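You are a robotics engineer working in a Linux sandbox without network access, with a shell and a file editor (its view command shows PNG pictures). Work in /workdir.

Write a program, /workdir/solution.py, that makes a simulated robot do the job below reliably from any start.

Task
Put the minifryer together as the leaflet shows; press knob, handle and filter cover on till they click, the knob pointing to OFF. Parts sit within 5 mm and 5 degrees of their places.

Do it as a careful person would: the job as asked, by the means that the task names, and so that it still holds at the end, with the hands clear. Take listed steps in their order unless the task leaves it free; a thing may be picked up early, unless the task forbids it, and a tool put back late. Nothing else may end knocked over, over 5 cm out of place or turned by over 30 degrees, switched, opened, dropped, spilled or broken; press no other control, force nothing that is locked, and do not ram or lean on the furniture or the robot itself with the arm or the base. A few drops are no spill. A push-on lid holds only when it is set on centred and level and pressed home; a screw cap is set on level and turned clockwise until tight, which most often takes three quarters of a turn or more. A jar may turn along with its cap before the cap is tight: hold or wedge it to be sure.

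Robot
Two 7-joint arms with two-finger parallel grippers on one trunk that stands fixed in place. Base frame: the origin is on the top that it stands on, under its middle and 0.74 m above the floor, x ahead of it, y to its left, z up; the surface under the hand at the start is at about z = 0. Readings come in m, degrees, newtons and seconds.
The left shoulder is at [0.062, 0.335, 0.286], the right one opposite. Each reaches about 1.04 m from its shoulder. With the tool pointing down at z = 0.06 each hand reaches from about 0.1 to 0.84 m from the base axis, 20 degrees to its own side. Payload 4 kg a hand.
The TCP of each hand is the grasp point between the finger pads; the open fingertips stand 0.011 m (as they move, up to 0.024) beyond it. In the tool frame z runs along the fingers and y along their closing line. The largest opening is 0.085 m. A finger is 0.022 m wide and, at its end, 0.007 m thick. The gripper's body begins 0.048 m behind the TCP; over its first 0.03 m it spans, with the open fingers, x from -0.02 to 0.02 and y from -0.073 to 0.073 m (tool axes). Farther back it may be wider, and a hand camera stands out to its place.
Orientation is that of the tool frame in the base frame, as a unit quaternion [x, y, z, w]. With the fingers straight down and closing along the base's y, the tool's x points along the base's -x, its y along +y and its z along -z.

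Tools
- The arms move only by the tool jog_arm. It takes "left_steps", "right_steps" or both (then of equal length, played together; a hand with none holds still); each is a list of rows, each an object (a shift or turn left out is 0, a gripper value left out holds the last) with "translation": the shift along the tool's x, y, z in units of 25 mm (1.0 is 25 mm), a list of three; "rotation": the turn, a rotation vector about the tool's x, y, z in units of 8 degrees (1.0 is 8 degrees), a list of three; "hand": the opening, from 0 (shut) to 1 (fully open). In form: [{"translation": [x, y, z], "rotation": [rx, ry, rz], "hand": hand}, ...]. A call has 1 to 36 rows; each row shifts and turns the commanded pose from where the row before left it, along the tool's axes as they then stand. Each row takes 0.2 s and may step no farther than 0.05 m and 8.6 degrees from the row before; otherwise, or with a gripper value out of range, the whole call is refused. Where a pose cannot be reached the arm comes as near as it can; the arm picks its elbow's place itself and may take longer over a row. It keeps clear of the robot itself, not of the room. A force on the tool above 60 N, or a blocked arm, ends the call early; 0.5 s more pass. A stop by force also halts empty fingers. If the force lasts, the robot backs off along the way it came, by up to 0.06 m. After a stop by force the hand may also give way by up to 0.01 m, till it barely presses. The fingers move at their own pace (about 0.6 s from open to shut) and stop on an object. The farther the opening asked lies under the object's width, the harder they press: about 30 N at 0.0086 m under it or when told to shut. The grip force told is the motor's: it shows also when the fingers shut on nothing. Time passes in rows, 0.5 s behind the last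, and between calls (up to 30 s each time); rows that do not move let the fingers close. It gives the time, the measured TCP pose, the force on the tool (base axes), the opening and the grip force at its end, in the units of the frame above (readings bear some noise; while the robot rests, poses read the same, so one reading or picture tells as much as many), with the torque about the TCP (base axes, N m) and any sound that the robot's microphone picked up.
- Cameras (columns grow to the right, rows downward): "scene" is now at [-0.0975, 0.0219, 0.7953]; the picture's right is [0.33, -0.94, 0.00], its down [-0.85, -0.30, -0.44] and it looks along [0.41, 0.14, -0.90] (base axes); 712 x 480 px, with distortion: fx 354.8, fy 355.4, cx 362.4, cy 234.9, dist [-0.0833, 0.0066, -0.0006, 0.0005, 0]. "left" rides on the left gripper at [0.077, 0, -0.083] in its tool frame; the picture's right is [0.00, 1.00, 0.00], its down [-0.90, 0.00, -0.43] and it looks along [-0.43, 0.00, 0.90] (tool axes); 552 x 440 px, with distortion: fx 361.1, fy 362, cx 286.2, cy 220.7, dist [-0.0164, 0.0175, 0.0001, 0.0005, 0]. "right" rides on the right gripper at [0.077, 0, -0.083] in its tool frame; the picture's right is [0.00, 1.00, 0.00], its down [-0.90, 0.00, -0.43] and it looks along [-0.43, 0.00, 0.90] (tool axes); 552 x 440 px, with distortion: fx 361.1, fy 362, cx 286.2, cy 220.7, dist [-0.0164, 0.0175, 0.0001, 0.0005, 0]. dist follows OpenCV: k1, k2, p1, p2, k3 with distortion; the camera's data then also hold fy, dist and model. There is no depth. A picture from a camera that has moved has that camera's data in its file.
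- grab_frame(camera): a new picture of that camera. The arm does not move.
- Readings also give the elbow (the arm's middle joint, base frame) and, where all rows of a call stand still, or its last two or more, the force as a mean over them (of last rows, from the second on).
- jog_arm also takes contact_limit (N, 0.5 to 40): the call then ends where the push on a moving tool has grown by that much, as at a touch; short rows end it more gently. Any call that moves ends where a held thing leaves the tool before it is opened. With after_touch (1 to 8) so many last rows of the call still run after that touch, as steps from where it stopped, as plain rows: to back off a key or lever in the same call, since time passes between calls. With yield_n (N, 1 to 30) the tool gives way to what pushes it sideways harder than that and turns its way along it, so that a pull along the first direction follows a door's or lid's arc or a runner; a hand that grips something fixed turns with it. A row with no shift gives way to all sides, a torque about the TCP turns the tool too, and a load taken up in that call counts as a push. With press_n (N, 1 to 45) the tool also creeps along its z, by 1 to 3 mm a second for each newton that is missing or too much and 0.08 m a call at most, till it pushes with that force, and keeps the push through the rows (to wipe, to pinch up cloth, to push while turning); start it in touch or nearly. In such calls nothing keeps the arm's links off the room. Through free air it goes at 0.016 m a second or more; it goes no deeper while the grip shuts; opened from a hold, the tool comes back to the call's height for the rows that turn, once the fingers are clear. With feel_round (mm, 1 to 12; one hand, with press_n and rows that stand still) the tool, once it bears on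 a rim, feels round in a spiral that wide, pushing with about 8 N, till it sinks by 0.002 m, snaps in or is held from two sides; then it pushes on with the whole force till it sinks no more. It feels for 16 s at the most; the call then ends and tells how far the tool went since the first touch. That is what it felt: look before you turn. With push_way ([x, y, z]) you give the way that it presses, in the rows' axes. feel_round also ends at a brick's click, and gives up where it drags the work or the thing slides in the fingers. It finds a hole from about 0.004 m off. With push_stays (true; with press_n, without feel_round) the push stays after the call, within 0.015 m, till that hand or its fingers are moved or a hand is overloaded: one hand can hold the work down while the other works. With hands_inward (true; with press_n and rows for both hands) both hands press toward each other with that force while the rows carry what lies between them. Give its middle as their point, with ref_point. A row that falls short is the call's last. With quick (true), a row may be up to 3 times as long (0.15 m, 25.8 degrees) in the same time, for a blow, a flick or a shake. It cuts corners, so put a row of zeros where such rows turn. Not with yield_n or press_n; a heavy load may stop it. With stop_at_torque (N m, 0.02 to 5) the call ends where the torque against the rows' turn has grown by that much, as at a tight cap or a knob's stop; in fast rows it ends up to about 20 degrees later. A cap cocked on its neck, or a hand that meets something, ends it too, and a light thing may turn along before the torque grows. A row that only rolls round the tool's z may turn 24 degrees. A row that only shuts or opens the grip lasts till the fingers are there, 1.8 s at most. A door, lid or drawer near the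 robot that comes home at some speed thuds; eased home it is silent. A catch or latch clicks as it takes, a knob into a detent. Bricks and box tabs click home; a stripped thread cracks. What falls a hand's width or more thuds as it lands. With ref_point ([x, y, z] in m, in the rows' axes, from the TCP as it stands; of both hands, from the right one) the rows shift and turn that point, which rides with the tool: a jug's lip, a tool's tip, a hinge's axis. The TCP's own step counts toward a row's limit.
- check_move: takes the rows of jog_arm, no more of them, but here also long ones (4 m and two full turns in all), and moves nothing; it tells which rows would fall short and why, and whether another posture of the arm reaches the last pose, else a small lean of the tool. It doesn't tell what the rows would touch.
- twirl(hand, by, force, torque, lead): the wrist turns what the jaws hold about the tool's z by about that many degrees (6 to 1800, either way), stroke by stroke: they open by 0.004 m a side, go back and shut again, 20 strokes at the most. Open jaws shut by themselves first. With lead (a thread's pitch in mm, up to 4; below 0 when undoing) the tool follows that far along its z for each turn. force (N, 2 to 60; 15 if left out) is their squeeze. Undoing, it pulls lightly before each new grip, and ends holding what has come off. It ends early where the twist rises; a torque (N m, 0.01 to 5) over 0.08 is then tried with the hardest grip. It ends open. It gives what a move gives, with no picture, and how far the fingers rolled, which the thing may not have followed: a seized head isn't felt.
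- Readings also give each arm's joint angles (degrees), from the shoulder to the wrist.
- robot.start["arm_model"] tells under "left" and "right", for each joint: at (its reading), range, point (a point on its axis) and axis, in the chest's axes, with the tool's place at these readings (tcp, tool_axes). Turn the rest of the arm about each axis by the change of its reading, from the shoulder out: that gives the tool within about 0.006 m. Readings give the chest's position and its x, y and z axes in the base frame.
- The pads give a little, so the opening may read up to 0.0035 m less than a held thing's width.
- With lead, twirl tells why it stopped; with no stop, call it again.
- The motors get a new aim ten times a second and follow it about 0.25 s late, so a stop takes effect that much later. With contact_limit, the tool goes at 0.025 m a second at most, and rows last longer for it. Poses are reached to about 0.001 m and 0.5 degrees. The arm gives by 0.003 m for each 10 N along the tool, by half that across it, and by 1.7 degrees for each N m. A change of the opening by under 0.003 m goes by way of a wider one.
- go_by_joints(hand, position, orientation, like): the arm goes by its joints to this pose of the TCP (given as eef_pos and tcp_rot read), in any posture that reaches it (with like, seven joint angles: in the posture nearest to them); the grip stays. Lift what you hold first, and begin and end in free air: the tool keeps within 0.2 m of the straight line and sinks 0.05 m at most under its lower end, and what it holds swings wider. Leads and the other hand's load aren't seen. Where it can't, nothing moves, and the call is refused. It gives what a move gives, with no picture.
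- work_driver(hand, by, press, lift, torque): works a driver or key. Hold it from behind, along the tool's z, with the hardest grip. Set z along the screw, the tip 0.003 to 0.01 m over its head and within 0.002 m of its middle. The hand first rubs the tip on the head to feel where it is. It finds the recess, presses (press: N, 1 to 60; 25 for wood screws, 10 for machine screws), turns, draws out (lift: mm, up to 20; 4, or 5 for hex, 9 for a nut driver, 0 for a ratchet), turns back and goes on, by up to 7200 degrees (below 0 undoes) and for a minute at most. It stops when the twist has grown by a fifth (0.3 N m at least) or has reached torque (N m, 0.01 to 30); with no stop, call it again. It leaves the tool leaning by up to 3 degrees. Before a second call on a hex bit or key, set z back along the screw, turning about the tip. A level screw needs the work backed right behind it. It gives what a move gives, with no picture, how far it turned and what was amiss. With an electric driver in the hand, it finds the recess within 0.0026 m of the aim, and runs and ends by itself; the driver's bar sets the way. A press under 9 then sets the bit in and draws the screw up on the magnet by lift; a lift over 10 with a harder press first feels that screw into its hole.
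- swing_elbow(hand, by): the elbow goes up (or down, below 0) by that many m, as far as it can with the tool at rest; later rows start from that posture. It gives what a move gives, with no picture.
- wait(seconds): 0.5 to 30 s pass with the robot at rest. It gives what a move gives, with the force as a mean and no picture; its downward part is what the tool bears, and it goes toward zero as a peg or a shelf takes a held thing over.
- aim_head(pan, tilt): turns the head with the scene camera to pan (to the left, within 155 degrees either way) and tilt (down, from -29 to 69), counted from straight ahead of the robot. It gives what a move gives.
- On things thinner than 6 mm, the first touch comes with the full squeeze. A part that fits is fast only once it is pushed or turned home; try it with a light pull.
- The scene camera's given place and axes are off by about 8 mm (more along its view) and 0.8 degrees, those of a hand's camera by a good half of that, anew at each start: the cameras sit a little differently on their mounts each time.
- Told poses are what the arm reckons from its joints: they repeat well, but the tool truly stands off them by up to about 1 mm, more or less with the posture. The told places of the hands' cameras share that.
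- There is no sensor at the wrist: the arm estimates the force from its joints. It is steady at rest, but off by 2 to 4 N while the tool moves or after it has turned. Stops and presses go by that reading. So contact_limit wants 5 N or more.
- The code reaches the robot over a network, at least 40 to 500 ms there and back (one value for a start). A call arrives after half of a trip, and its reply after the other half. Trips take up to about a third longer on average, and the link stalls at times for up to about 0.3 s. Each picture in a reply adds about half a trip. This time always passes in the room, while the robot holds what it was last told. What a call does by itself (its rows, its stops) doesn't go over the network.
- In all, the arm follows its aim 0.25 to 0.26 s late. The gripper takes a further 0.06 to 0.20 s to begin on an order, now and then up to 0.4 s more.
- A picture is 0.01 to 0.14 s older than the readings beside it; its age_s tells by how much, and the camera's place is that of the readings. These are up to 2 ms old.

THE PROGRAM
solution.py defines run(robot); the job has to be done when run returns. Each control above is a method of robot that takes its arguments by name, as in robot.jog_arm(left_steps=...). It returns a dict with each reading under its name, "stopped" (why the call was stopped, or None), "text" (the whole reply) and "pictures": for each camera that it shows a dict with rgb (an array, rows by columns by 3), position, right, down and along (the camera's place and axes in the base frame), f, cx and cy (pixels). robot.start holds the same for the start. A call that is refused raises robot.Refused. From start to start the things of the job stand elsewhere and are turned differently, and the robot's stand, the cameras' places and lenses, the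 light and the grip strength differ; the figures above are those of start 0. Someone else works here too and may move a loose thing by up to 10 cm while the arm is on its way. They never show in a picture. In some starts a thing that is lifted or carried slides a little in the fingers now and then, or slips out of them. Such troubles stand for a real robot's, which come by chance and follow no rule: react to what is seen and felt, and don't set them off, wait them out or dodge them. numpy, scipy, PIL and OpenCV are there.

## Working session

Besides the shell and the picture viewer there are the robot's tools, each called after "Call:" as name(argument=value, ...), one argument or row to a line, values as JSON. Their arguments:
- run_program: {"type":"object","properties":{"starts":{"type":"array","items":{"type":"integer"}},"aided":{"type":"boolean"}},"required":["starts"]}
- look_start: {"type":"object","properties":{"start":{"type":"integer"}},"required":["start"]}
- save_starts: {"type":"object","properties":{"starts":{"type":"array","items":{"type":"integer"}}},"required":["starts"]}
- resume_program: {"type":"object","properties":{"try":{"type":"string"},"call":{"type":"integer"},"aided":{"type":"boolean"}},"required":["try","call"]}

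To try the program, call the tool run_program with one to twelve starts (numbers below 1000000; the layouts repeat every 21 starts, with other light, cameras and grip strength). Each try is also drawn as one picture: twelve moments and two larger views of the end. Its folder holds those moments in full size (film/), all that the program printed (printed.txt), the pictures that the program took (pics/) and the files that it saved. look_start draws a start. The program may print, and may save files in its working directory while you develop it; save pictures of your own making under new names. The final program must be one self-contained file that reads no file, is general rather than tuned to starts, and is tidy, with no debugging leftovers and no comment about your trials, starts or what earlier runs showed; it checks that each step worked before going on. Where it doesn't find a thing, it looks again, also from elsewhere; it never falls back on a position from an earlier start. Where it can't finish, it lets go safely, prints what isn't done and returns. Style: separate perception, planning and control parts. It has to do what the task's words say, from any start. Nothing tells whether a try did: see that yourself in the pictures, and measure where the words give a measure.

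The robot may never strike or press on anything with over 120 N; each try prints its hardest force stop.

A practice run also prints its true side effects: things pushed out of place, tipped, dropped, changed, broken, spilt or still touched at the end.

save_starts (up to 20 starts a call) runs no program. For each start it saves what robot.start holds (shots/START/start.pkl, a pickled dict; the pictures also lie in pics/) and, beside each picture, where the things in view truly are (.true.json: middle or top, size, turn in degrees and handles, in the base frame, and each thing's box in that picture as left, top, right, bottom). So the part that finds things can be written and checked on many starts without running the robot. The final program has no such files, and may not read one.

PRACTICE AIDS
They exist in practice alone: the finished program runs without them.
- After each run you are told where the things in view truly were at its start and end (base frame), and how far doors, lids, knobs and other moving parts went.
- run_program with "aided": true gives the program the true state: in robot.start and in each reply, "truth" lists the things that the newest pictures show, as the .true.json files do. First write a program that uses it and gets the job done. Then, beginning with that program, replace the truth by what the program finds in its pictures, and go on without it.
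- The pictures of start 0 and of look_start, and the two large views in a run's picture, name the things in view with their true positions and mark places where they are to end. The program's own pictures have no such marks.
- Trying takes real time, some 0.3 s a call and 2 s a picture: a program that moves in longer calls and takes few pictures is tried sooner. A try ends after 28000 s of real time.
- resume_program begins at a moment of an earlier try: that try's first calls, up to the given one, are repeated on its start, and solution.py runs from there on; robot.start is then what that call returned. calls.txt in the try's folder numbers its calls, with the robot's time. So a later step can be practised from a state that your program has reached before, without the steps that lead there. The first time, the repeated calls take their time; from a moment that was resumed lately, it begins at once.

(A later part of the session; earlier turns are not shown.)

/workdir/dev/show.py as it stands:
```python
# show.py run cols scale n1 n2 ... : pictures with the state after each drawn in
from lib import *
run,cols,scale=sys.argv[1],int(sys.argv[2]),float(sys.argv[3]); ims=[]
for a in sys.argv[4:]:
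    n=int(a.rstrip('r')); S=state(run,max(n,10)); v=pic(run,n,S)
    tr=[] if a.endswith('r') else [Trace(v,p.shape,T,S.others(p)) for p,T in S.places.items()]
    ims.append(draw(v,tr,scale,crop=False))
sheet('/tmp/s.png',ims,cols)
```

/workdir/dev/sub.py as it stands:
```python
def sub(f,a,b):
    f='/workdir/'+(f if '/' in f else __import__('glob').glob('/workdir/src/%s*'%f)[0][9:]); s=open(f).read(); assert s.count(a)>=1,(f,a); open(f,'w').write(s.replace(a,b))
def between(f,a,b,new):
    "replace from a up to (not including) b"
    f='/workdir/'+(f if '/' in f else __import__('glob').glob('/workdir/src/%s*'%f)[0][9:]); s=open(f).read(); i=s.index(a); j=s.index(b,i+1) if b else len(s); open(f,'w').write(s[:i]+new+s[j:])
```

```bash
cd /workdir; grep -h "PLAN\|DONE\|SETB\|END" runs/018_start6*/log.txt | cut -c1-200; sed -n '/PLAN lid/,$p' runs/018_start63/log.txt | cut -c1-170
```

```text
  85.8 PLAN pan left grip 18 lean 18 cost 1.3 seat
 186.1 DONE pan (1.9 -0.2 -0.2 | -0.0 0.1 -0.4) TRUE(2 -1 -0 yaw 0 tilt 0)
 186.1 PLAN control head right grip 15 lean 10 cost 0.8 seat
 264.8 DONE control head (-0.2 1.3 0.9 | 0.4 0.0 -0.2) TRUE(-1 2 -0 yaw 0 tilt 1)
 264.8 PLAN knob left grip 5 lean 0 cost 0.2 seat
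 335.2 DONE knob (0.6 -3.9 -0.5 | 0.1 -0.0 -0.3) TRUE(0 -1 2 yaw -1 tilt 1)
 335.2 PLAN basket left grip 16 lean 0 cost 0.2 seat
 401.1 DONE basket (-0.2 -2.6 -0.8 | -0.0 -0.0 0.4) TRUE(-0 -2 -1 yaw 1 tilt 0)
 401.1 PLAN handle right grip 16 lean 0 cost 0.1 seat
 459.5 DONE handle (-0.3 -0.3 -0.3 | -0.4 0.1 0.2) TRUE(-0 -0 2 yaw 0 tilt 0)
 459.5 PLAN lid left grip 5 lean 0 cost 0.1 seat
 488.5 SETBACK the lid is not in the fingers
 500.3 PLAN lid left grip 16 lean 0 cost 0.1 seat
 558.3 DONE lid (2.1 -0.7 0.1 | 0.1 0.1 -0.2) TRUE(1 2 0 yaw 0 tilt 0)
 558.3 PLAN filter left grip 15 lean 10 cost 0.5 seat
 596.9 SETBACK the fryer is not where it was
 901.1 SETBACK the filter is not to be seen
 901.1 END real 1049 s pan TRUE(2 1 -0 yaw 0 tilt 0) control head TRUE(0 2 -0 yaw 0 tilt 1) knob TRUE(0 -1 2 yaw -1 tilt 1) basket TRUE(0 2 -0 yaw 0 tilt 0) handle TRUE(-0 1 1 yaw 0 tilt 0) lid TRUE(1
  85.6 PLAN pan right grip 9 lean 18 cost 1.7 seat
 179.3 DONE pan (2.7 0.5 -0.3 | 0.1 -0.0 0.0) TRUE(3 1 -0 yaw -0 tilt 0)
 179.3 PLAN control head right grip 5 lean 0 cost 0.2 seat
 256.4 DONE control head (-0.2 1.7 0.9 | 0.3 0.3 0.2) TRUE(1 2 0 yaw 0 tilt 1)
 256.4 PLAN knob right grip 16 lean 0 cost 0.4 seat
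 319.2 DONE knob (-1.2 -4.4 -0.3 | 0.1 -0.0 0.7) TRUE(0 -2 2 yaw 0 tilt 1)
 319.2 PLAN basket left grip 16 lean 0 cost 0.1 seat
 385.7 DONE basket (0.9 -2.0 -0.8 | 0.0 -0.0 -0.5) TRUE(1 -1 -1 yaw -1 tilt 0)
 385.7 PLAN handle right grip 5 lean 0 cost 0.2 seat
 418.0 SETBACK the right arm was stopped: stopped in row 11 (right hand): the held thing left the tool; the commanded pose is now the measured one
 427.9 PLAN handle right grip 48 lean 10 cost 6.2 RELAY
 468.0 PLAN handle right grip 17 lean 10 cost 0.5 seat
 526.1 DONE handle (4.7 -8.8 -1.7 | 0.0 0.3 -0.1) TRUE(-0 1 2 yaw -1 tilt 0)
 526.1 PLAN lid left grip 16 lean 0 cost 0.1 seat
 583.0 SETBACK the lid is not where it was put
 858.5 SETBACK the lid is not to be seen
 858.5 END real 982 s pan TRUE(3 1 -0 yaw -0 tilt 0) control head TRUE(-1 2 0 yaw 0 tilt 1) knob TRUE(-1 1 1 yaw 0 tilt 1) basket TRUE(4 -0 -0 yaw -1 tilt 0) handle TRUE(2 0 1 yaw -2 tilt 0) lid TRUE(
  86.4 PLAN pan left grip 19 lean 9 cost 1.7 seat
 183.1 DONE pan (-1.8 -0.3 -0.5 | 0.0 -0.0 -0.2) TRUE(-3 1 -0 yaw -1 tilt 0)
 183.1 PLAN control head right grip 15 lean 10 cost 1.4 seat
 252.1 DONE control head (0.4 1.2 0.4 | 0.5 0.0 -0.0) TRUE(-0 1 0 yaw 0 tilt 1)
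 252.1 PLAN knob left grip 5 lean 0 cost 0.1 seat
 324.8 DONE knob (0.6 -4.2 -0.2 | 0.1 -0.0 1.0) TRUE(1 -1 2 yaw 0 tilt 1)
 324.8 PLAN basket left grip 5 lean 0 cost 0.1 seat
 390.2 DONE basket (2.7 -0.5 -0.3 | -0.2 -0.0 -0.5) TRUE(2 0 -1 yaw -1 tilt 0)
 390.2 PLAN handle left grip 13 lean 30 cost 7.4 seat
 449.0 DONE handle (0.2 -0.6 -0.0 | -0.0 0.2 0.1) TRUE(0 1 2 yaw 1 tilt 0)
 449.0 PLAN lid left grip 5 lean 0 cost 0.1 seat
 468.9 SETBACK the lid is not in the fingers
 481.3 PLAN lid left grip 16 lean 0 cost 0.1 seat
 525.4 SETBACK the left arm fell short of its goal
 821.7 SETBACK the lid is not to be seen
 821.7 END real 933 s pan TRUE(-3 1 -0 yaw -1 tilt 0) control head TRUE(-1 1 0 yaw 0 tilt 1) knob TRUE(-0 -0 2 yaw 0 tilt 1) basket TRUE(0 -3 -1 yaw -1 tilt 0) handle TRUE(-1 -3 1 yaw 0 tilt 0) lid TR
 459.5 PLAN lid left grip 5 lean 0 cost 0.1 seat
 475.7   v64 track lid True 0.96/1.0 (-1.1 0.8 0.6 | -0.2 -0.1 0.0) err(0.8 0.6 -0.3 yaw -0.1 tilt 0.3/0)
 478.4     #250 l jog_arm {'hand': 28} z 249.4 w 28.3 F [0.4, -1.4, 0.9] G 0.1  
 481.1   v65 track lid True 0.89/0.9 (0.2 0.1 0.3 | 0.2 0.3 -0.0) err(0.8 0.3 0.0 yaw -0.1 tilt 0.3/0)
 485.6     #254 l jog_arm {'contact_limit': 8} z 67.0 w 28.8 F [-1.5, 1.4, 6.1] G 0.2  
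 487.4     #255 l jog_arm {'hand': 0} z 67.3 w 0.0 F [3.2, -1.4, 5.5] G 13.6  
 488.5 SETBACK the lid is not in the fingers
 490.5     #258 l jog_arm {'hand': 28} z 67.5 w 28.1 F [-0.8, -0.5, -0.5] G 0.0  
 494.4     #260 l jog_arm {'hand': 85} z 246.2 w 85.0 F [0.5, -0.5, -1.4] G 0.0  
 500.3   v68 locate lid True 0.92/2.0 0.92/2.0 0.92/2.0  err(0.9 -0.2 -0.9 yaw 0.2 tilt 0.9/0)
 500.3   v68 track_fryer housing True 0.80/0.2 0.81/0.2 (-1.2 2.1 0.0 | -0.0 -0.0 -0.0) err(1.2 0.4 -0.2 yaw -0.2 tilt 5.5/0)
 500.3 PLAN lid left grip 16 lean 0 cost 0.1 seat
 513.7   v69 track lid True 0.90/1.0 (-0.1 -0.0 0.7 | 0.8 0.7 -0.0) err(0.5 -0.4 -0.1 yaw 0.2 tilt 0.3/0)
 516.6     #272 l jog_arm {'hand': 28} z 249.1 w 27.6 F [-0.2, 0.4, -0.4] G 0.1  
 519.3   v70 track lid True 0.87/0.9 (-0.1 -0.4 0.3 | 0.2 0.1 -0.0) err(-0.0 -0.4 0.1 yaw 0.2 tilt 0.5/0)
 523.7     #276 l jog_arm {'contact_limit': 8} z 62.7 w 27.6 F [-0.4, -0.4, 0.6] G 0.0  
 525.3     #277 l jog_arm {'hand': 0} z 62.7 w 16.1 F [0.5, -0.2, 1.6] G 22.4  
 526.4   v71 held lid 0.91/0.7 0.91/0.7 (0.5 -0.9 1.0 | -0.4 -0.3 0.0) w 16.1 err(0.1 -0.2 0.2 yaw 0.1 tilt 0.0/0)
 532.7   v72 held lid 0.87/0.7 0.87/0.7 (0.1 0.0 0.1 | -0.0 -0.1 -0.0) w 16.1 err(-0.8 -0.1 1.0 yaw 0.1 tilt 0.0/0)
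 536.8   v73 held lid 0.85/0.7 0.86/0.7 (-0.2 0.1 -0.2 | 0.2 0.0 -0.2) w 16.1 err(-0.9 0.3 0.0 yaw -0.4 tilt 0.0/0)
 536.8   v73 track_fryer housing True 0.76/0.0 (0.0 0.0 0.0 | -0.0 -0.0 0.0) err(1.2 0.4 -0.2 yaw -0.2 tilt 5.5/0)
 540.5   v74 held lid 0.87/0.7 0.87/0.7 (0.0 -0.1 0.0 | -0.0 0.0 0.0) w 16.1 err(-0.7 0.7 0.3 yaw -0.3 tilt 0.0/0)
 540.5   v74 track_fryer housing True 0.85/0.1 (0.0 0.0 0.0 | -0.0 -0.0 0.0) err(1.2 0.4 -0.2 yaw -0.2 tilt 5.5/0)
 543.2   v75 held lid 0.86/0.7 0.86/0.7 (0.1 -0.0 -0.0 | -0.0 -0.0 0.1) w 16.1 err(-0.9 0.1 0.4 yaw -0.2 tilt 0.0/0)
 543.2   v75 track_fryer housing True 0.85/0.1 (0.0 0.0 0.0 | -0.0 -0.0 0.0) err(1.2 0.4 -0.2 yaw -0.2 tilt 5.5/0)
 546.6     #293 l jog_arm {'contact_limit': 8} z 168.8 w 16.1 F [-0.4, 0.7, -0.8] G 23.1  STOP stopped in row 7 (left hand): the force on the tool changed by as much as w
 548.0     #294 l jog_arm {'hand': 28} z 168.8 w 27.6 F [-1.0, 0.1, 0.3] G 0.1  
 550.9     #296 l jog_arm {'hand': 85} z 249.0 w 84.8 F [0.5, -0.5, -1.3] G 0.1  
 558.3   v78 track_fryer housing True 0.70/0.9 0.70/0.9 (-0.1 -0.1 0.3 | 0.3 -0.1 -0.1) err(0.8 0.6 -0.4 yaw -0.3 tilt 9.5/0)
 558.3   v78 track_seated lid True 0.85/2.8 0.85/2.8 0.85/2.8 (0.2 0.9 -0.3 | 0.2 0.1 -0.1) err(0.2 0.6 0.1 yaw -0.3 tilt 0.0/0)
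 558.3   v78 track_fryer housing True 0.53/1.0 0.53/1.0 0.53/1.0 (-1.5 1.1 -0.6 | -0.0 -0.3 0.2) err(2.1 2.4 -2.6 yaw -0.1 tilt 16.3/0)
 558.3   v78 track_seated lid True 0.83/2.9 0.83/2.9 0.83/2.9 (-0.0 -0.0 -0.1 | -0.0 0.0 0.0) err(0.2 0.7 0.0 yaw -0.3 tilt 0.0/0)
 558.3 DONE lid (2.1 -0.7 0.1 | 0.1 0.1 -0.2) TRUE(1 2 0 yaw 0 tilt 0)
 558.3 PLAN filter left grip 15 lean 10 cost 0.5 seat
 568.4   v79 track filter True 0.73/1.0 (-0.9 -0.9 0.0 | -1.2 0.0 -0.6) err(0.7 0.3 -1.2 yaw -0.7 tilt 8.9/10)
 570.9     #310 l jog_arm {'hand': 69} z 242.2 w 68.8 F [-0.2, -0.6, 0.9] G 0.1  
 574.0   v80 track filter True 0.89/1.0 (0.3 -0.3 0.7 | -0.4 0.3 0.1) err(0.2 0.4 -0.6 yaw -0.6 tilt 9.2/10)
 578.5     #314 l jog_arm {'contact_limit': 8} z 29.1 w 68.8 F [0.6, 0.5, 1.0] G 0.0  
 579.9     #315 l jog_arm {'hand': 0} z 29.3 w 57.1 F [0.6, -0.1, 1.3] G 23.0  
 581.0   v81 held filter 0.80/0.7 0.81/0.7 (1.2 -1.7 0.1 | -0.8 -1.3 -1.7) w 57.1 err(-0.3 1.8 -1.6 yaw -1.6 tilt 7.6/6)
 587.3   v82 held filter 0.68/0.7 0.73/0.7 (-0.3 2.3 2.4 | 3.1 -1.2 1.1) w 57.1 err(-0.4 -0.3 0.8 yaw -0.7 tilt 7.2/6)
 593.0   v83 held filter 0.64/0.7 0.72/0.7 (-1.3 1.7 4.1 | -7.5 0.6 -0.6) w 57.1 err(2.7 0.7 4.9 yaw -0.9 tilt 7.4/1)
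 593.0   v83 track_fryer housing True 0.36/0.5 0.34/0.5 0.17/0.5 (0.1 -0.6 1.6 | -0.1 0.0 0.1) err(2.1 2.3 -5.6 yaw 0.0 tilt 27.8/0)
 593.0   v83 track lid True 0.58/0.5 (-0.2 0.4 0.4 | 0.2 0.1 -0.1) err(0.0 0.5 -8.9 yaw -0.2 tilt 22.8/0)
 596.9   v84 held filter 0.61/0.7 0.80/0.7 (1.0 -3.7 -7.3 | 4.6 -0.5 0.5) w 57.1 err(-1.8 0.1 -1.8 yaw -0.6 tilt 4.6/6)
 596.9   v84 track_fryer housing False 0.24/0.6 0.24/0.6 0.19/0.5 (0.0 0.0 0.0 | 0.0 0.0 0.0) err(2.1 2.3 -5.6 yaw 0.0 tilt 27.8/0)
 596.9 SETBACK the fryer is not where it was
 608.6     #330 l jog_arm {'contact_limit': 8} z 28.4 w 57.1 F [-0.9, 0.4, 3.5] G 22.6  STOP stopped in row 12 (left hand): the force on the tool changed by as much as wa
 610.0     #331 l jog_arm {'hand': 69} z 28.4 w 69.1 F [-0.9, 0.4, 1.3] G 0.1  
 613.9     #333 l jog_arm {'hand': 85} z 242.5 w 85.0 F [-1.7, -1.0, 0.2] G 0.1  
 619.8   v86 locate filter True 0.69/1.9 0.69/1.9 0.64/1.9  err(-0.1 -0.2 0.8 yaw -1.9 tilt 13.7/10)
 619.8   v86 track_fryer housing False 0.13/1.5 0.13/1.5 0.12/1.6 (0.0 0.0 0.0 | 0.0 0.0 0.0) err(2.1 2.3 -5.6 yaw 0.0 tilt 27.8/0)
 700.5   v96 track_fryer housing False 0.14/3.8 0.14/4.0 0.14/4.0 (0.0 0.0 0.0 | 0.0 0.0 0.0) err(2.1 2.3 -5.6 yaw 0.0 tilt 27.8/0)
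 700.5   v96 locate_fryer housing False 0.20/4.2 0.19/4.2 0.18/4.0 (0.0 0.0 0.0 | 0.0 0.0 0.0) err(2.1 2.3 -5.6 yaw 0.0 tilt 27.8/0)
 791.8   v106 track_fryer housing False 0.13/7.8 0.13/8.2 0.12/8.1 (0.0 0.0 0.0 | 0.0 0.0 0.0) err(2.1 2.3 -5.6 yaw 0.0 tilt 27.8/0)
 791.8   v106 locate_fryer housing False 0.19/8.5 0.19/8.4 0.17/7.6 (0.0 0.0 0.0 | 0.0 0.0 0.0) err(2.1 2.3 -5.6 yaw 0.0 tilt 27.8/0)
 901.1   v116 track_fryer housing False 0.13/12.3 0.13/12.3 0.13/12.5 (0.0 0.0 0.0 | 0.0 0.0 0.0) err(2.1 2.3 -5.6 yaw 0.0 tilt 27.8/0)
 901.1   v116 locate_fryer housing False 0.16/4.8 0.15/4.8 0.15/4.7 (0.0 0.0 0.0 | 0.0 0.0 0.0) err(2.1 2.3 -5.6 yaw 0.0 tilt 27.8/0)
 901.1 SETBACK the filter is not to be seen
 901.1 END real 1049 s pan TRUE(2 1 -0 yaw 0 tilt 0) control head TRUE(0 2 -0 yaw 0 tilt 1) knob TRUE(0 -1 2 yaw -1 tilt 1) basket TRUE(0 2 -0 yaw 0 tilt 0) handle TRUE(-
```

```bash
cd /workdir; sed -n '/PLAN handle/,/lid is not where/p' runs/018_start64/log.txt | grep -v "'hand': [1-9]"| cut -c1-160; sed -n '/PLAN lid/,$p' runs/018_start65/log.txt | cut -c1-160 | head -30; cd dev; python show.py 018_start65 4 .8 64r 65r 66r 67r; cp /tmp/s.png /tmp/s1.png;  python show.py 018_start64 4 .8 54r 55r 56r 57r; python -c "
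import cv2,numpy as np; cv2.imwrite('/tmp/s.png',np.vstack([cv2.imread('/tmp/s1.png'),cv2.imread('/tmp/s.png')]))"
```

```text
 385.7 PLAN handle right grip 5 lean 0 cost 0.2 seat
 396.8   v56 track handle True 0.90/1.0 (0.1 1.0 0.3 | -0.2 0.0 -0.0) err(-1.3 -0.8 0.3 yaw -0.4 tilt 0.2/0)
 402.3   v57 track handle True 0.93/1.0 (0.6 0.5 0.6 | -0.2 0.1 0.0) err(-2.0 -0.4 1.1 yaw -0.4 tilt 0.4/0)
 406.6     #219 r jog_arm {'contact_limit': 8} z 35.0 w 37.7 F [1.1, 0.7, -0.7] G 0.0  
 407.9     #220 r jog_arm {'hand': 0} z 35.1 w 26.0 F [0.6, 0.5, -0.6] G 42.5  
 409.0   v58 held handle 0.84/0.8 0.87/0.8 (0.5 -0.3 0.9 | 0.7 0.2 -0.7) w 26.0 err(-2.2 -0.9 0.6 yaw 0.0 tilt 0.3/0)
 415.1   v59 held handle 0.87/0.8 0.87/0.8 (0.1 -0.3 0.4 | -0.7 -0.2 0.1) w 26.0 err(-1.2 -0.5 1.3 yaw 0.1 tilt 0.0/0)
 418.0     #226 r jog_arm {} z 246.7 w 0.0 F [-0.2, -1.7, -0.4] G 34.7 HEARD thud STOP stopped in row 11 (right hand): the held thing left the tool; the command
 418.0 SETBACK the right arm was stopped: stopped in row 11 (right hand): the held thing left the tool; the commanded pose is now the measured one
 427.9   v61 locate handle True 0.89/2.0 0.89/2.0 0.89/2.0  err(-1.3 -1.6 0.9 yaw -0.3 tilt 9.4/8)
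 427.9   v61 track_fryer housing True 0.59/1.5 0.58/1.5 (0.6 -1.4 0.6 | 0.1 0.1 0.0) err(-0.6 -1.6 1.1 yaw -0.3 tilt 0.7/0)
 427.9 PLAN handle right grip 48 lean 10 cost 6.2 RELAY
 433.6   v62 track handle True 0.82/1.0 (0.2 -0.2 0.2 | -0.1 -0.5 -0.4) err(-1.0 -1.5 1.2 yaw -0.7 tilt 9.8/8)
 439.1   v63 track handle True 0.82/1.0 (0.6 0.2 0.7 | 0.6 0.2 0.2) err(-1.7 -1.2 1.5 yaw -0.5 tilt 9.3/8)
 443.6     #245 r jog_arm {'contact_limit': 8} z 40.0 w 38.4 F [-0.3, 1.7, 0.7] G 0.0  
 445.0     #246 r jog_arm {'hand': 0} z 41.1 w 26.0 F [-0.2, 1.7, 0.1] G 42.6  
 446.0   v64 held handle 0.87/0.7 0.88/0.8 (0.7 -0.7 -0.3 | -0.0 0.5 -0.1) w 26.0 err(-1.2 -1.0 2.4 yaw -0.4 tilt 8.8/8)
 452.2   v65 held handle 0.89/0.7 0.89/0.7 (-0.1 -0.2 0.1 | 0.2 0.3 0.0) w 26.0 err(-1.3 -0.0 2.5 yaw -0.4 tilt 8.5/8)
 461.8     #254 r jog_arm {'contact_limit': 8} z 39.7 w 26.0 F [0.6, -2.3, 0.5] G 43.6  STOP stopped in row 13 (right hand): the force on the tool changed by as
 468.0 PLAN handle right grip 17 lean 10 cost 0.5 seat
 479.6   v66 track handle True 0.92/1.0 (-1.3 -0.4 -0.1 | 0.2 -0.3 0.1) err(-0.5 -1.5 2.6 yaw -0.1 tilt 0.0/0)
 485.6   v67 track handle True 0.88/1.0 (-0.0 0.2 -0.4 | 0.3 -0.1 -0.1) err(-0.7 -1.5 2.1 yaw -0.2 tilt 0.4/0)
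 490.1     #267 r jog_arm {'contact_limit': 8} z 39.6 w 37.7 F [0.7, 1.1, 1.2] G 0.1  
 491.7     #268 r jog_arm {'hand': 0} z 39.9 w 26.0 F [0.4, 0.7, 0.0] G 43.3  
 492.7   v68 held handle 0.76/0.5 0.84/0.5 (-0.7 -0.0 -2.3 | 0.7 -0.1 0.3) w 26.0 err(-1.0 -2.1 0.5 yaw -0.9 tilt 1.0/0)
 498.7   v69 held handle 0.83/0.5 0.83/0.5 (0.1 -0.1 0.1 | -0.7 -0.1 0.1) w 26.0 err(0.2 -1.5 0.5 yaw 0.2 tilt 0.0/0)
 505.0   v70 held handle 0.87/0.5 0.87/0.5 (0.0 0.0 0.1 | 0.1 0.2 -0.1) w 26.0 err(-1.5 -0.6 -0.3 yaw -0.0 tilt 0.0/0)
 505.0   v70 track_fryer housing True 0.69/0.4 0.69/0.4 (-0.3 0.3 0.3 | -0.1 -0.2 -0.3) err(-0.2 -1.2 1.4 yaw -0.6 tilt 1.2/0)
 505.0   v70 track basket True 0.81/0.7 (-0.0 -0.1 0.0 | -0.1 -0.0 0.1) err(-1.7 -1.1 1.7 yaw -0.0 tilt 0.0/0)
 508.3   v71 held handle 0.73/0.5 0.81/0.5 (-1.0 0.8 0.3 | 2.7 3.2 0.2) w 26.0 err(-1.6 0.0 1.2 yaw 0.2 tilt 4.2/3)
 508.3   v71 track_fryer housing True 0.71/0.3 0.70/0.3 (0.2 -0.1 0.6 | -0.1 -0.2 -0.0) err(-0.2 -1.3 1.9 yaw -0.7 tilt 2.0/0)
 508.3   v71 track basket True 0.85/0.5 (0.0 -0.1 -0.0 | -0.0 -0.0 -0.0) err(-1.8 -1.0 2.2 yaw -0.1 tilt 1.2/0)
 510.9   v72 held handle 0.75/0.5 0.75/0.5 (0.1 -0.3 -0.2 | -0.6 -0.3 -0.1) w 26.0 err(-1.9 0.5 1.6 yaw -0.3 tilt 0.0/3)
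 510.9   v72 track_fryer housing True 0.74/0.3 0.74/0.3 (-0.2 0.3 0.8 | -0.1 -0.1 0.2) err(0.2 -1.0 2.6 yaw -0.4 tilt 3.5/0)
 510.9   v72 track basket True 0.85/0.5 (0.2 -0.0 -0.0 | -0.0 -0.0 -0.1) err(-1.4 -0.9 2.9 yaw -0.0 tilt 3.1/0)
 514.2     #284 r jog_arm {'contact_limit': 8} z 158.6 w 26.0 F [-1.9, -1.9, 1.4] G 42.5 HEARD snap STOP stopped in row 7 (right hand): the force on the tool ch
 515.0     #285 r jog_arm {'contact_limit': 8} z 158.8 w 26.0 F [0.0, -0.7, -0.5] G 43.1  
 526.1   v75 track_fryer housing True 0.52/1.4 0.50/1.4 0.50/1.4 (1.2 0.3 1.3 | -0.2 0.0 -0.4) err(0.7 -2.2 3.6 yaw -0.8 tilt 6.0/0)
 526.1   v75 track_seated basket True 0.66/2.5 0.65/2.5 0.63/2.6 (2.6 1.5 0.9 | 0.3 -0.0 -0.8) err(0.5 -1.5 4.1 yaw -1.0 tilt 6.9/0)
 526.1   v75 track_fryer housing True 0.40/1.6 0.39/1.5 0.39/1.5 (-6.0 1.8 -1.1 | 0.1 0.0 0.5) err(2.9 3.8 1.8 yaw -0.3 tilt 10.4/0)
 526.1   v75 track_seated basket True 0.43/2.2 0.43/1.9 0.41/2.0 (-2.2 -11.4 1.2 | -0.2 -0.0 1.0) err(-10.6 6.9 2.3 yaw 0.6 tilt 15.5/0)
 526.1 DONE handle (4.7 -8.8 -1.7 | 0.0 0.3 -0.1) TRUE(-0 1 2 yaw -1 tilt 0)
 526.1 PLAN lid left grip 16 lean 0 cost 0.1 seat
 538.8   v76 track lid True 0.89/0.9 (0.1 0.4 -0.7 | -0.0 -0.8 0.0) err(0.0 -0.8 -0.7 yaw 0.1 tilt 1.0/0)
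 544.2   v77 track lid True 0.87/0.9 (-0.7 0.1 0.0 | 0.5 0.8 -0.0) err(-0.1 -0.5 -0.6 yaw 0.0 tilt 0.4/0)
 548.7     #307 l jog_arm {'contact_limit': 8} z 62.9 w 28.4 F [1.0, 0.8, -1.6] G 0.1  
 550.3     #308 l jog_arm {'hand': 0} z 62.8 w 16.0 F [0.5, 1.5, -0.9] G 42.7  
 551.4   v78 held lid 0.89/0.6 0.89/0.6 (-1.0 -0.9 0.1 | -0.2 0.3 0.0) w 16.0 err(-0.6 -0.1 -0.2 yaw -0.2 tilt 0.1/0)
 557.5   v79 held lid 0.85/0.6 0.85/0.6 (0.0 0.0 0.1 | -0.1 0.0 0.0) w 16.0 err(-0.3 -0.6 -0.0 yaw -0.1 tilt 0.0/0)
 561.7   v80 held lid 0.85/0.6 0.85/0.6 (-0.1 0.1 -0.1 | 0.1 -0.0 -0.2) w 16.0 err(-0.3 -0.0 -0.9 yaw -0.5 tilt 0.0/0)
 561.7   v80 track_fryer housing True 0.39/0.0 (0.0 0.0 0.0 | -0.0 -0.0 -0.0) err(2.9 3.8 1.8 yaw -0.3 tilt 10.4/0)
 565.1   v81 held lid 0.87/0.6 0.87/0.6 (0.0 0.0 0.0 | 0.0 -0.0 0.0) w 16.0 err(-0.9 0.2 -0.5 yaw -0.4 tilt 0.0/0)
 565.1   v81 track_fryer housing True 0.12/0.0 (0.0 0.0 0.0 | -0.0 -0.0 -0.0) err(2.9 3.8 1.8 yaw -0.3 tilt 10.4/0)
 567.5   v82 held lid 0.85/0.6 0.85/0.6 (-0.1 0.0 -0.1 | 0.0 0.1 -0.0) w 16.0 err(-0.9 -0.2 -0.9 yaw -0.5 tilt 0.0/1)
 567.5   v82 track_fryer housing True 0.17/0.0 (0.0 0.0 0.0 | -0.0 -0.0 -0.0) err(2.9 3.8 1.8 yaw -0.3 tilt 10.4/0)
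 570.7     #324 l jog_arm {'contact_limit': 8} z 174.6 w 16.0 F [-1.0, -0.5, -1.4] G 42.8  STOP stopped in row 7 (left hand): the force on the tool changed by a
 583.0   v85 track_fryer housing False 0.19/1.0 0.18/0.9 0.18/1.0 (0.0 0.0 0.0 | -0.0 -0.0 -0.0) err(2.9 3.8 1.8 yaw -0.3 tilt 10.4/0)
 583.0   v85 track_seated lid True 0.86/2.8 0.86/2.8 0.86/2.8 (-0.2 0.1 -1.4 | -0.8 2.3 0.0) err(-0.1 -0.2 -1.2 yaw -0.4 tilt 2.5/3)
 583.0   v85 track_fryer housing False 0.18/1.0 0.18/0.9 0.18/1.0 (0.0 0.0 0.0 | -0.0 -0.0 -0.0) err(2.9 3.8 1.8 yaw -0.3 tilt 10.4/0)
 583.0   v85 track_seated lid True 0.86/2.8 0.86/2.8 0.86/2.8 (0.0 0.0 -0.0 | 0.0 -0.0 -0.0) err(-0.1 -0.2 -1.2 yaw -0.4 tilt 2.1/3)
 583.0 SETBACK the lid is not where it was put
 449.0 PLAN lid left grip 5 lean 0 cost 0.1 seat
 456.3   v64 track lid True 0.95/1.0 (-0.3 0.0 0.7 | 0.2 0.4 -0.1) err(-0.0 -0.1 -0.2 yaw 0.0 tilt 0.5/0)
 459.1     #247 l jog_arm {'hand': 28} z 250.9 w 27.6 F [-0.7, 0.0, -1.7] G 0.0  
 461.7   v65 track lid True 0.94/0.9 (0.7 -0.0 0.5 | 0.1 -0.5 0.0) err(-0.5 0.1 0.2 yaw 0.0 tilt 0.3/0)
 466.2     #251 l jog_arm {'contact_limit': 8} z 64.1 w 27.6 F [-0.9, 0.5, 1.4] G 0.1  
 467.8     #252 l jog_arm {'hand': 0} z 64.0 w 0.0 F [-0.9, 0.0, 1.0] G 28.9  
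 468.9 SETBACK the lid is not in the fingers
 470.6     #255 l jog_arm {'hand': 28} z 63.7 w 28.0 F [-1.0, 0.0, 1.0] G 0.0  
 474.6     #257 l jog_arm {'hand': 85} z 251.1 w 85.0 F [0.3, 0.3, 0.4] G 0.1  
 481.3   v68 locate lid True 0.86/2.0 0.86/2.0 0.86/2.0  err(0.0 -0.4 0.2 yaw -0.2 tilt 0.2/0)
 481.3   v68 track_fryer housing True 0.61/1.2 0.61/1.2 (-2.0 -0.7 -1.8 | 0.1 0.0 -0.1) err(-0.0 2.1 -1.3 yaw -0.4 tilt 6.3/0)
 481.3 PLAN lid left grip 16 lean 0 cost 0.1 seat
 494.5   v69 track lid True 0.95/1.0 (0.1 -0.5 -0.4 | 0.2 -0.2 0.0) err(0.2 0.1 -0.2 yaw -0.2 tilt 0.3/0)
 497.4     #269 l jog_arm {'hand': 28} z 248.0 w 28.0 F [-2.6, 0.2, 0.1] G 0.0  
 500.0   v70 track lid True 0.91/0.9 (-0.1 -0.4 0.9 | -0.5 -0.2 0.1) err(0.4 0.2 0.7 yaw -0.1 tilt 0.3/0)
 504.6     #273 l jog_arm {'contact_limit': 8} z 64.1 w 28.0 F [0.2, 1.3, 1.0] G 0.1  
 505.9     #274 l jog_arm {'hand': 0} z 64.3 w 16.1 F [-0.5, 2.8, 2.2] G 35.4  
 507.0   v71 held lid 0.88/0.7 0.88/0.7 (-0.2 -0.4 -0.2 | -0.0 0.2 0.0) w 16.1 err(0.3 0.6 0.4 yaw -0.4 tilt 0.0/0)
 513.3   v72 held lid 0.88/0.7 0.87/0.7 (0.1 -0.0 0.0 | 0.0 -0.1 0.0) w 16.1 err(-0.1 0.8 0.6 yaw -0.4 tilt 0.0/0)
 518.9   v73 held lid 0.86/0.7 0.86/0.7 (-0.1 0.1 -0.1 | 0.1 0.0 -0.2) w 16.1 err(-0.8 0.3 0.4 yaw 0.2 tilt 0.0/0)
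 518.9   v73 track_fryer housing True 0.61/0.1 0.56/0.1 (-1.8 0.3 -0.2 | -0.0 -0.1 0.5) err(0.2 4.0 -2.3 yaw 0.1 tilt 11.0/0)
 522.6   v74 held lid 0.87/0.7 0.87/0.7 (0.0 -0.0 0.0 | -0.1 -0.0 0.1) w 16.1 err(0.1 0.1 0.8 yaw 0.3 tilt 0.0/0)
 522.6   v74 track_fryer housing True 0.44/0.3 0.51/0.2 0.29/0.3 (-9.2 -11.4 -0.4 | -0.0 -0.2 -0.4) err(-11.0 12.4 -4.9 yaw -0.3 tilt 18.9/0)
 525.4 SETBACK the left arm fell short of its goal
 538.3     #292 l jog_arm {'contact_limit': 8} z 65.0 w 16.1 F [0.4, -0.1, -2.2] G 36.1  STOP stopped in row 13 (left hand): the force on the tool changed by as
 539.6     #293 l jog_arm {'hand': 28} z 65.3 w 28.3 F [0.3, 0.1, -0.3] G 0.1  
 543.4     #295 l jog_arm {'hand': 85} z 248.3 w 85.0 F [-1.3, -0.6, -0.5] G 0.1  
 549.3   v76 locate lid True 0.89/2.0 0.89/2.0 0.89/2.0  err(-0.3 -0.1 -0.2 yaw -0.5 tilt 0.2/0)
 549.3   v76 track_fryer housing False 0.27/0.8 0.27/0.6 0.27/0.6 (0.0 0.0 0.0 | 0.0 0.0 0.0) err(-11.0 12.4 -4.9 yaw -0.3 tilt 18.9/0)
 628.9   v86 track_fryer housing False 0.17/4.2 0.16/4.2 0.16/4.1 (0.0 0.0 0.0 | 0.0 0.0 0.0) err(-11.0 12.4 -4.9 yaw -0.3 tilt 18.9/0)
```

View /tmp/s.png

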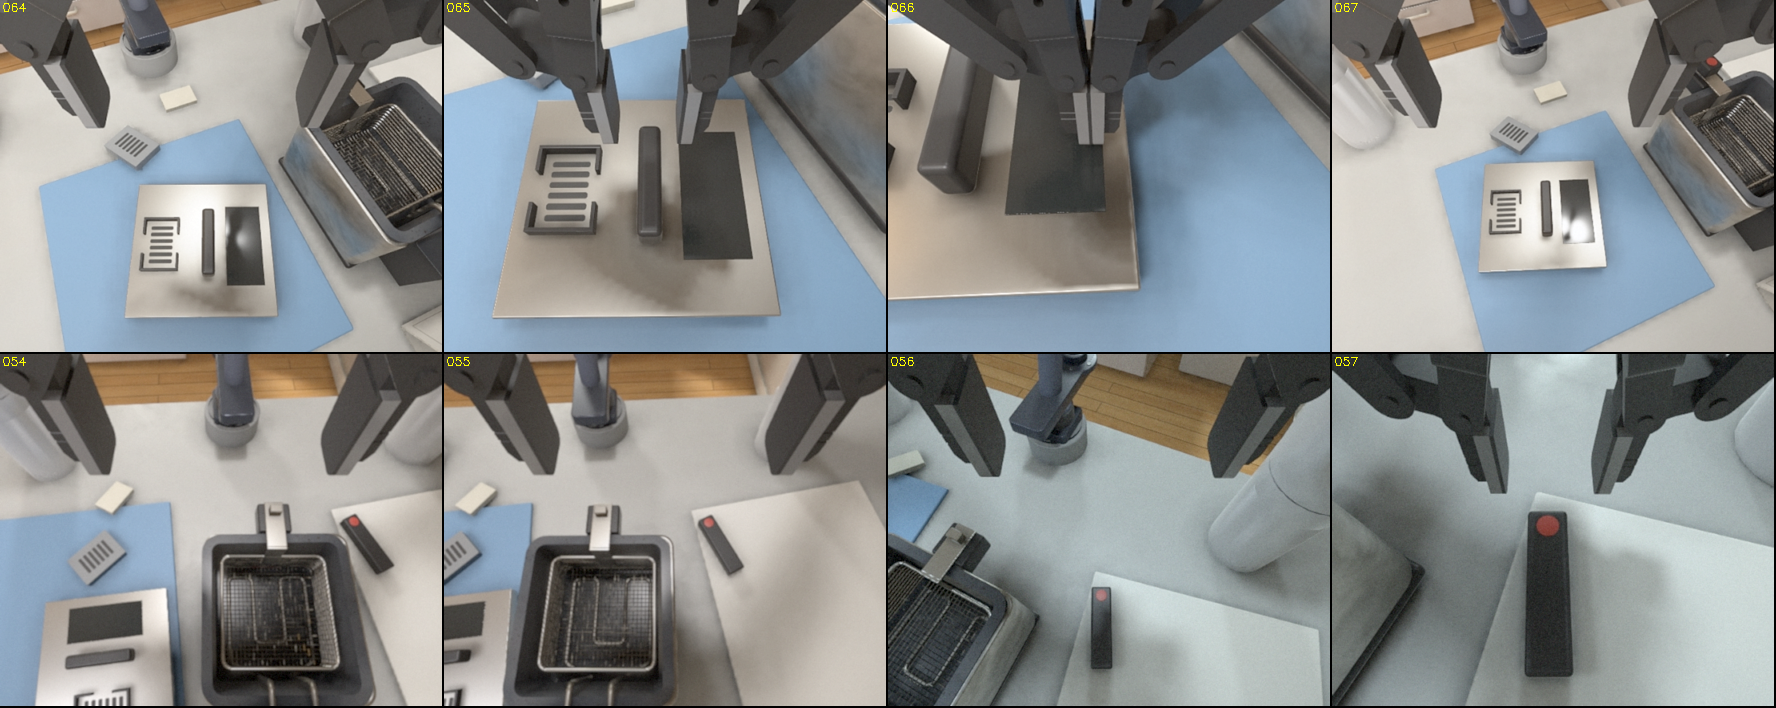

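```bash
cd /workdir; for s in 63 64 65; do sed -n '/PLAN pan/,/DONE pan/p' runs/018_start$s/log.txt | grep -v "track_fryer\|track pan" | cut -c1-130 | tail -12 | head -9; done; grep -h HEARD runs/018_start6*/log.txt | cut -c1-120
```

```text
 142.6   v13 held pan 0.85/0.3 0.84/0.2 (0.5 -1.0 -0.2 | -0.4 0.3 -0.1) w 10.8 err(-0.5 0.9 0.6 yaw -0.6 tilt 0.7/0)
 148.0   v14 held pan 0.85/0.3 0.80/0.3 (0.1 0.4 -0.1 | 0.3 -0.0 -0.0) w 10.8 err(0.0 0.8 0.9 yaw -0.7 tilt 1.7/2)
 156.2   v15 held pan 0.80/0.3 0.80/0.3 (-0.4 -0.2 -0.1 | -0.2 0.2 0.2) w 10.8 err(0.8 0.2 0.2 yaw 0.4 tilt 0.2/0)
 159.2   v16 held pan 0.78/0.3 0.78/0.2 (-0.2 -0.1 -0.0 | -0.1 0.1 -0.0) w 10.8 err(0.5 0.8 0.1 yaw 0.3 tilt 0.0/0)
 161.8   v17 held pan 0.76/0.3 0.77/0.2 (-0.1 0.1 0.1 | 0.1 -0.0 -0.1) w 10.8 err(0.5 0.5 0.9 yaw 0.3 tilt 0.0/0)
 167.4     #60 l jog_arm {'contact_limit': 8} z 151.3 w 10.8 F [-0.3, -1.5, -2.4] G 22.4  
 172.4     #62 l jog_arm {'contact_limit': 12} z 119.0 w 11.5 F [-0.2, 0.0, 7.4] G 22.9  
 174.9     #63 l jog_arm {'hand': 35} z 121.1 w 35.2 F [0.1, 0.2, 0.5] G 0.1  
 178.7     #66 l jog_arm {'hand': 85} z 211.2 w 85.0 F [-0.1, 1.4, 0.4] G 0.1  
 139.2   v13 held pan 0.58/0.2 0.53/0.3 (-1.6 2.1 1.0 | 1.2 0.5 -0.2) w 10.8 err(-0.3 0.1 2.6 yaw -0.3 tilt 1.5/0)
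 144.6   v14 held pan 0.53/0.2 0.70/0.2 (0.5 -4.7 -2.6 | -2.3 -0.7 0.6) w 10.8 err(-3.2 0.3 -0.6 yaw 0.3 tilt 2.3/2)
 150.0   v15 held pan 0.64/0.2 0.66/0.2 (0.4 -1.1 -0.5 | -0.5 -0.3 0.1) w 10.8 err(-3.7 -0.0 -0.8 yaw 0.0 tilt 0.4/1)
 152.7   v16 held pan 0.66/0.2 0.68/0.2 (-0.0 -0.1 -0.1 | -0.0 -0.0 0.0) w 10.8 err(-3.7 0.6 -1.5 yaw 0.5 tilt 0.0/2)
 155.4   v17 held pan 0.68/0.2 0.68/0.2 (-0.0 -0.1 -0.1 | -0.0 -0.0 0.0) w 10.8 err(-3.3 -0.4 -1.2 yaw 0.1 tilt 0.0/1)
 160.7     #58 r jog_arm {'contact_limit': 8} z 154.4 w 10.8 F [0.9, -0.1, -1.6] G 42.8  
 165.6     #60 r jog_arm {'contact_limit': 12} z 121.3 w 10.8 F [-0.3, -1.2, 6.0] G 43.5  
 167.7     #61 r jog_arm {'hand': 35} z 122.4 w 34.9 F [0.4, 0.9, 0.9] G 0.1  
 171.5     #64 r jog_arm {'hand': 85} z 211.1 w 85.0 F [-0.6, 0.6, 0.5] G 0.0  
 141.4   v13 held pan 0.75/0.2 0.73/0.2 (0.2 0.1 -0.3 | 0.2 0.3 0.0) w 10.9 err(-0.5 -0.3 0.0 yaw 0.3 tilt 0.0/0)
 147.4   v14 held pan 0.78/0.2 0.80/0.2 (-1.1 0.5 -1.0 | 0.3 0.8 -0.0) w 10.9 err(-0.0 0.1 -1.1 yaw 0.3 tilt 12.1/12)
 154.1   v15 held pan 0.75/0.2 0.75/0.2 (-0.1 -0.0 -0.2 | 0.0 0.1 -0.0) w 10.9 err(0.3 -0.9 -1.4 yaw -0.1 tilt 0.0/1)
 156.9   v16 held pan 0.74/0.2 0.74/0.2 (-0.1 0.0 -0.1 | 0.0 0.1 -0.0) w 10.9 err(-0.1 -0.9 -0.9 yaw 0.4 tilt 0.0/0)
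 159.6   v17 held pan 0.73/0.2 0.70/0.2 (-0.0 -0.1 -0.1 | -0.0 0.0 0.0) w 10.9 err(0.6 -0.5 -1.6 yaw -0.0 tilt 0.0/0)
 164.9     #59 l jog_arm {'contact_limit': 8} z 152.7 w 10.9 F [-0.3, 0.3, -1.7] G 36.0  
 169.9     #61 l jog_arm {'contact_limit': 12} z 118.1 w 11.2 F [0.6, -0.5, 3.4] G 36.0  
 171.7     #62 l jog_arm {'hand': 35} z 118.1 w 35.3 F [-0.2, -2.7, -0.5] G 0.0  
 175.8     #65 l jog_arm {'hand': 85} z 214.6 w 85.0 F [0.0, -1.7, -0.8] G 0.0  
 323.9     #154 l jog_arm {'press_n': 22, 'feel_round': 4} z 210.2 w 12.0 F [-1.0, -0.1, -0.6] G 22.8 HEARD snap STOP st
 447.2     #231 r jog_arm {'contact_limit': 8} z 153.3 w 26.0 F [0.4, -0.7, 1.5] G 23.0 HEARD snap STOP stopped in row 7
 307.6     #155 r jog_arm {'press_n': 22, 'feel_round': 4} z 211.1 w 12.0 F [1.2, -0.9, -1.4] G 43.2 HEARD snap STOP sto
 418.0     #226 r jog_arm {} z 246.7 w 0.0 F [-0.2, -1.7, -0.4] G 34.7 HEARD thud STOP stopped in row 11 (right hand): t
 514.2     #284 r jog_arm {'contact_limit': 8} z 158.6 w 26.0 F [-1.9, -1.9, 1.4] G 42.5 HEARD snap STOP stopped in row 
 312.7     #153 l jog_arm {'press_n': 22, 'feel_round': 4} z 210.1 w 11.9 F [0.2, 0.3, 0.9] G 36.0 HEARD snap STOP stopp
 436.3     #229 l jog_arm {'contact_limit': 8} z 156.5 w 25.9 F [1.1, 0.8, 2.1] G 35.9 HEARD snap STOP stopped in row 7 
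```

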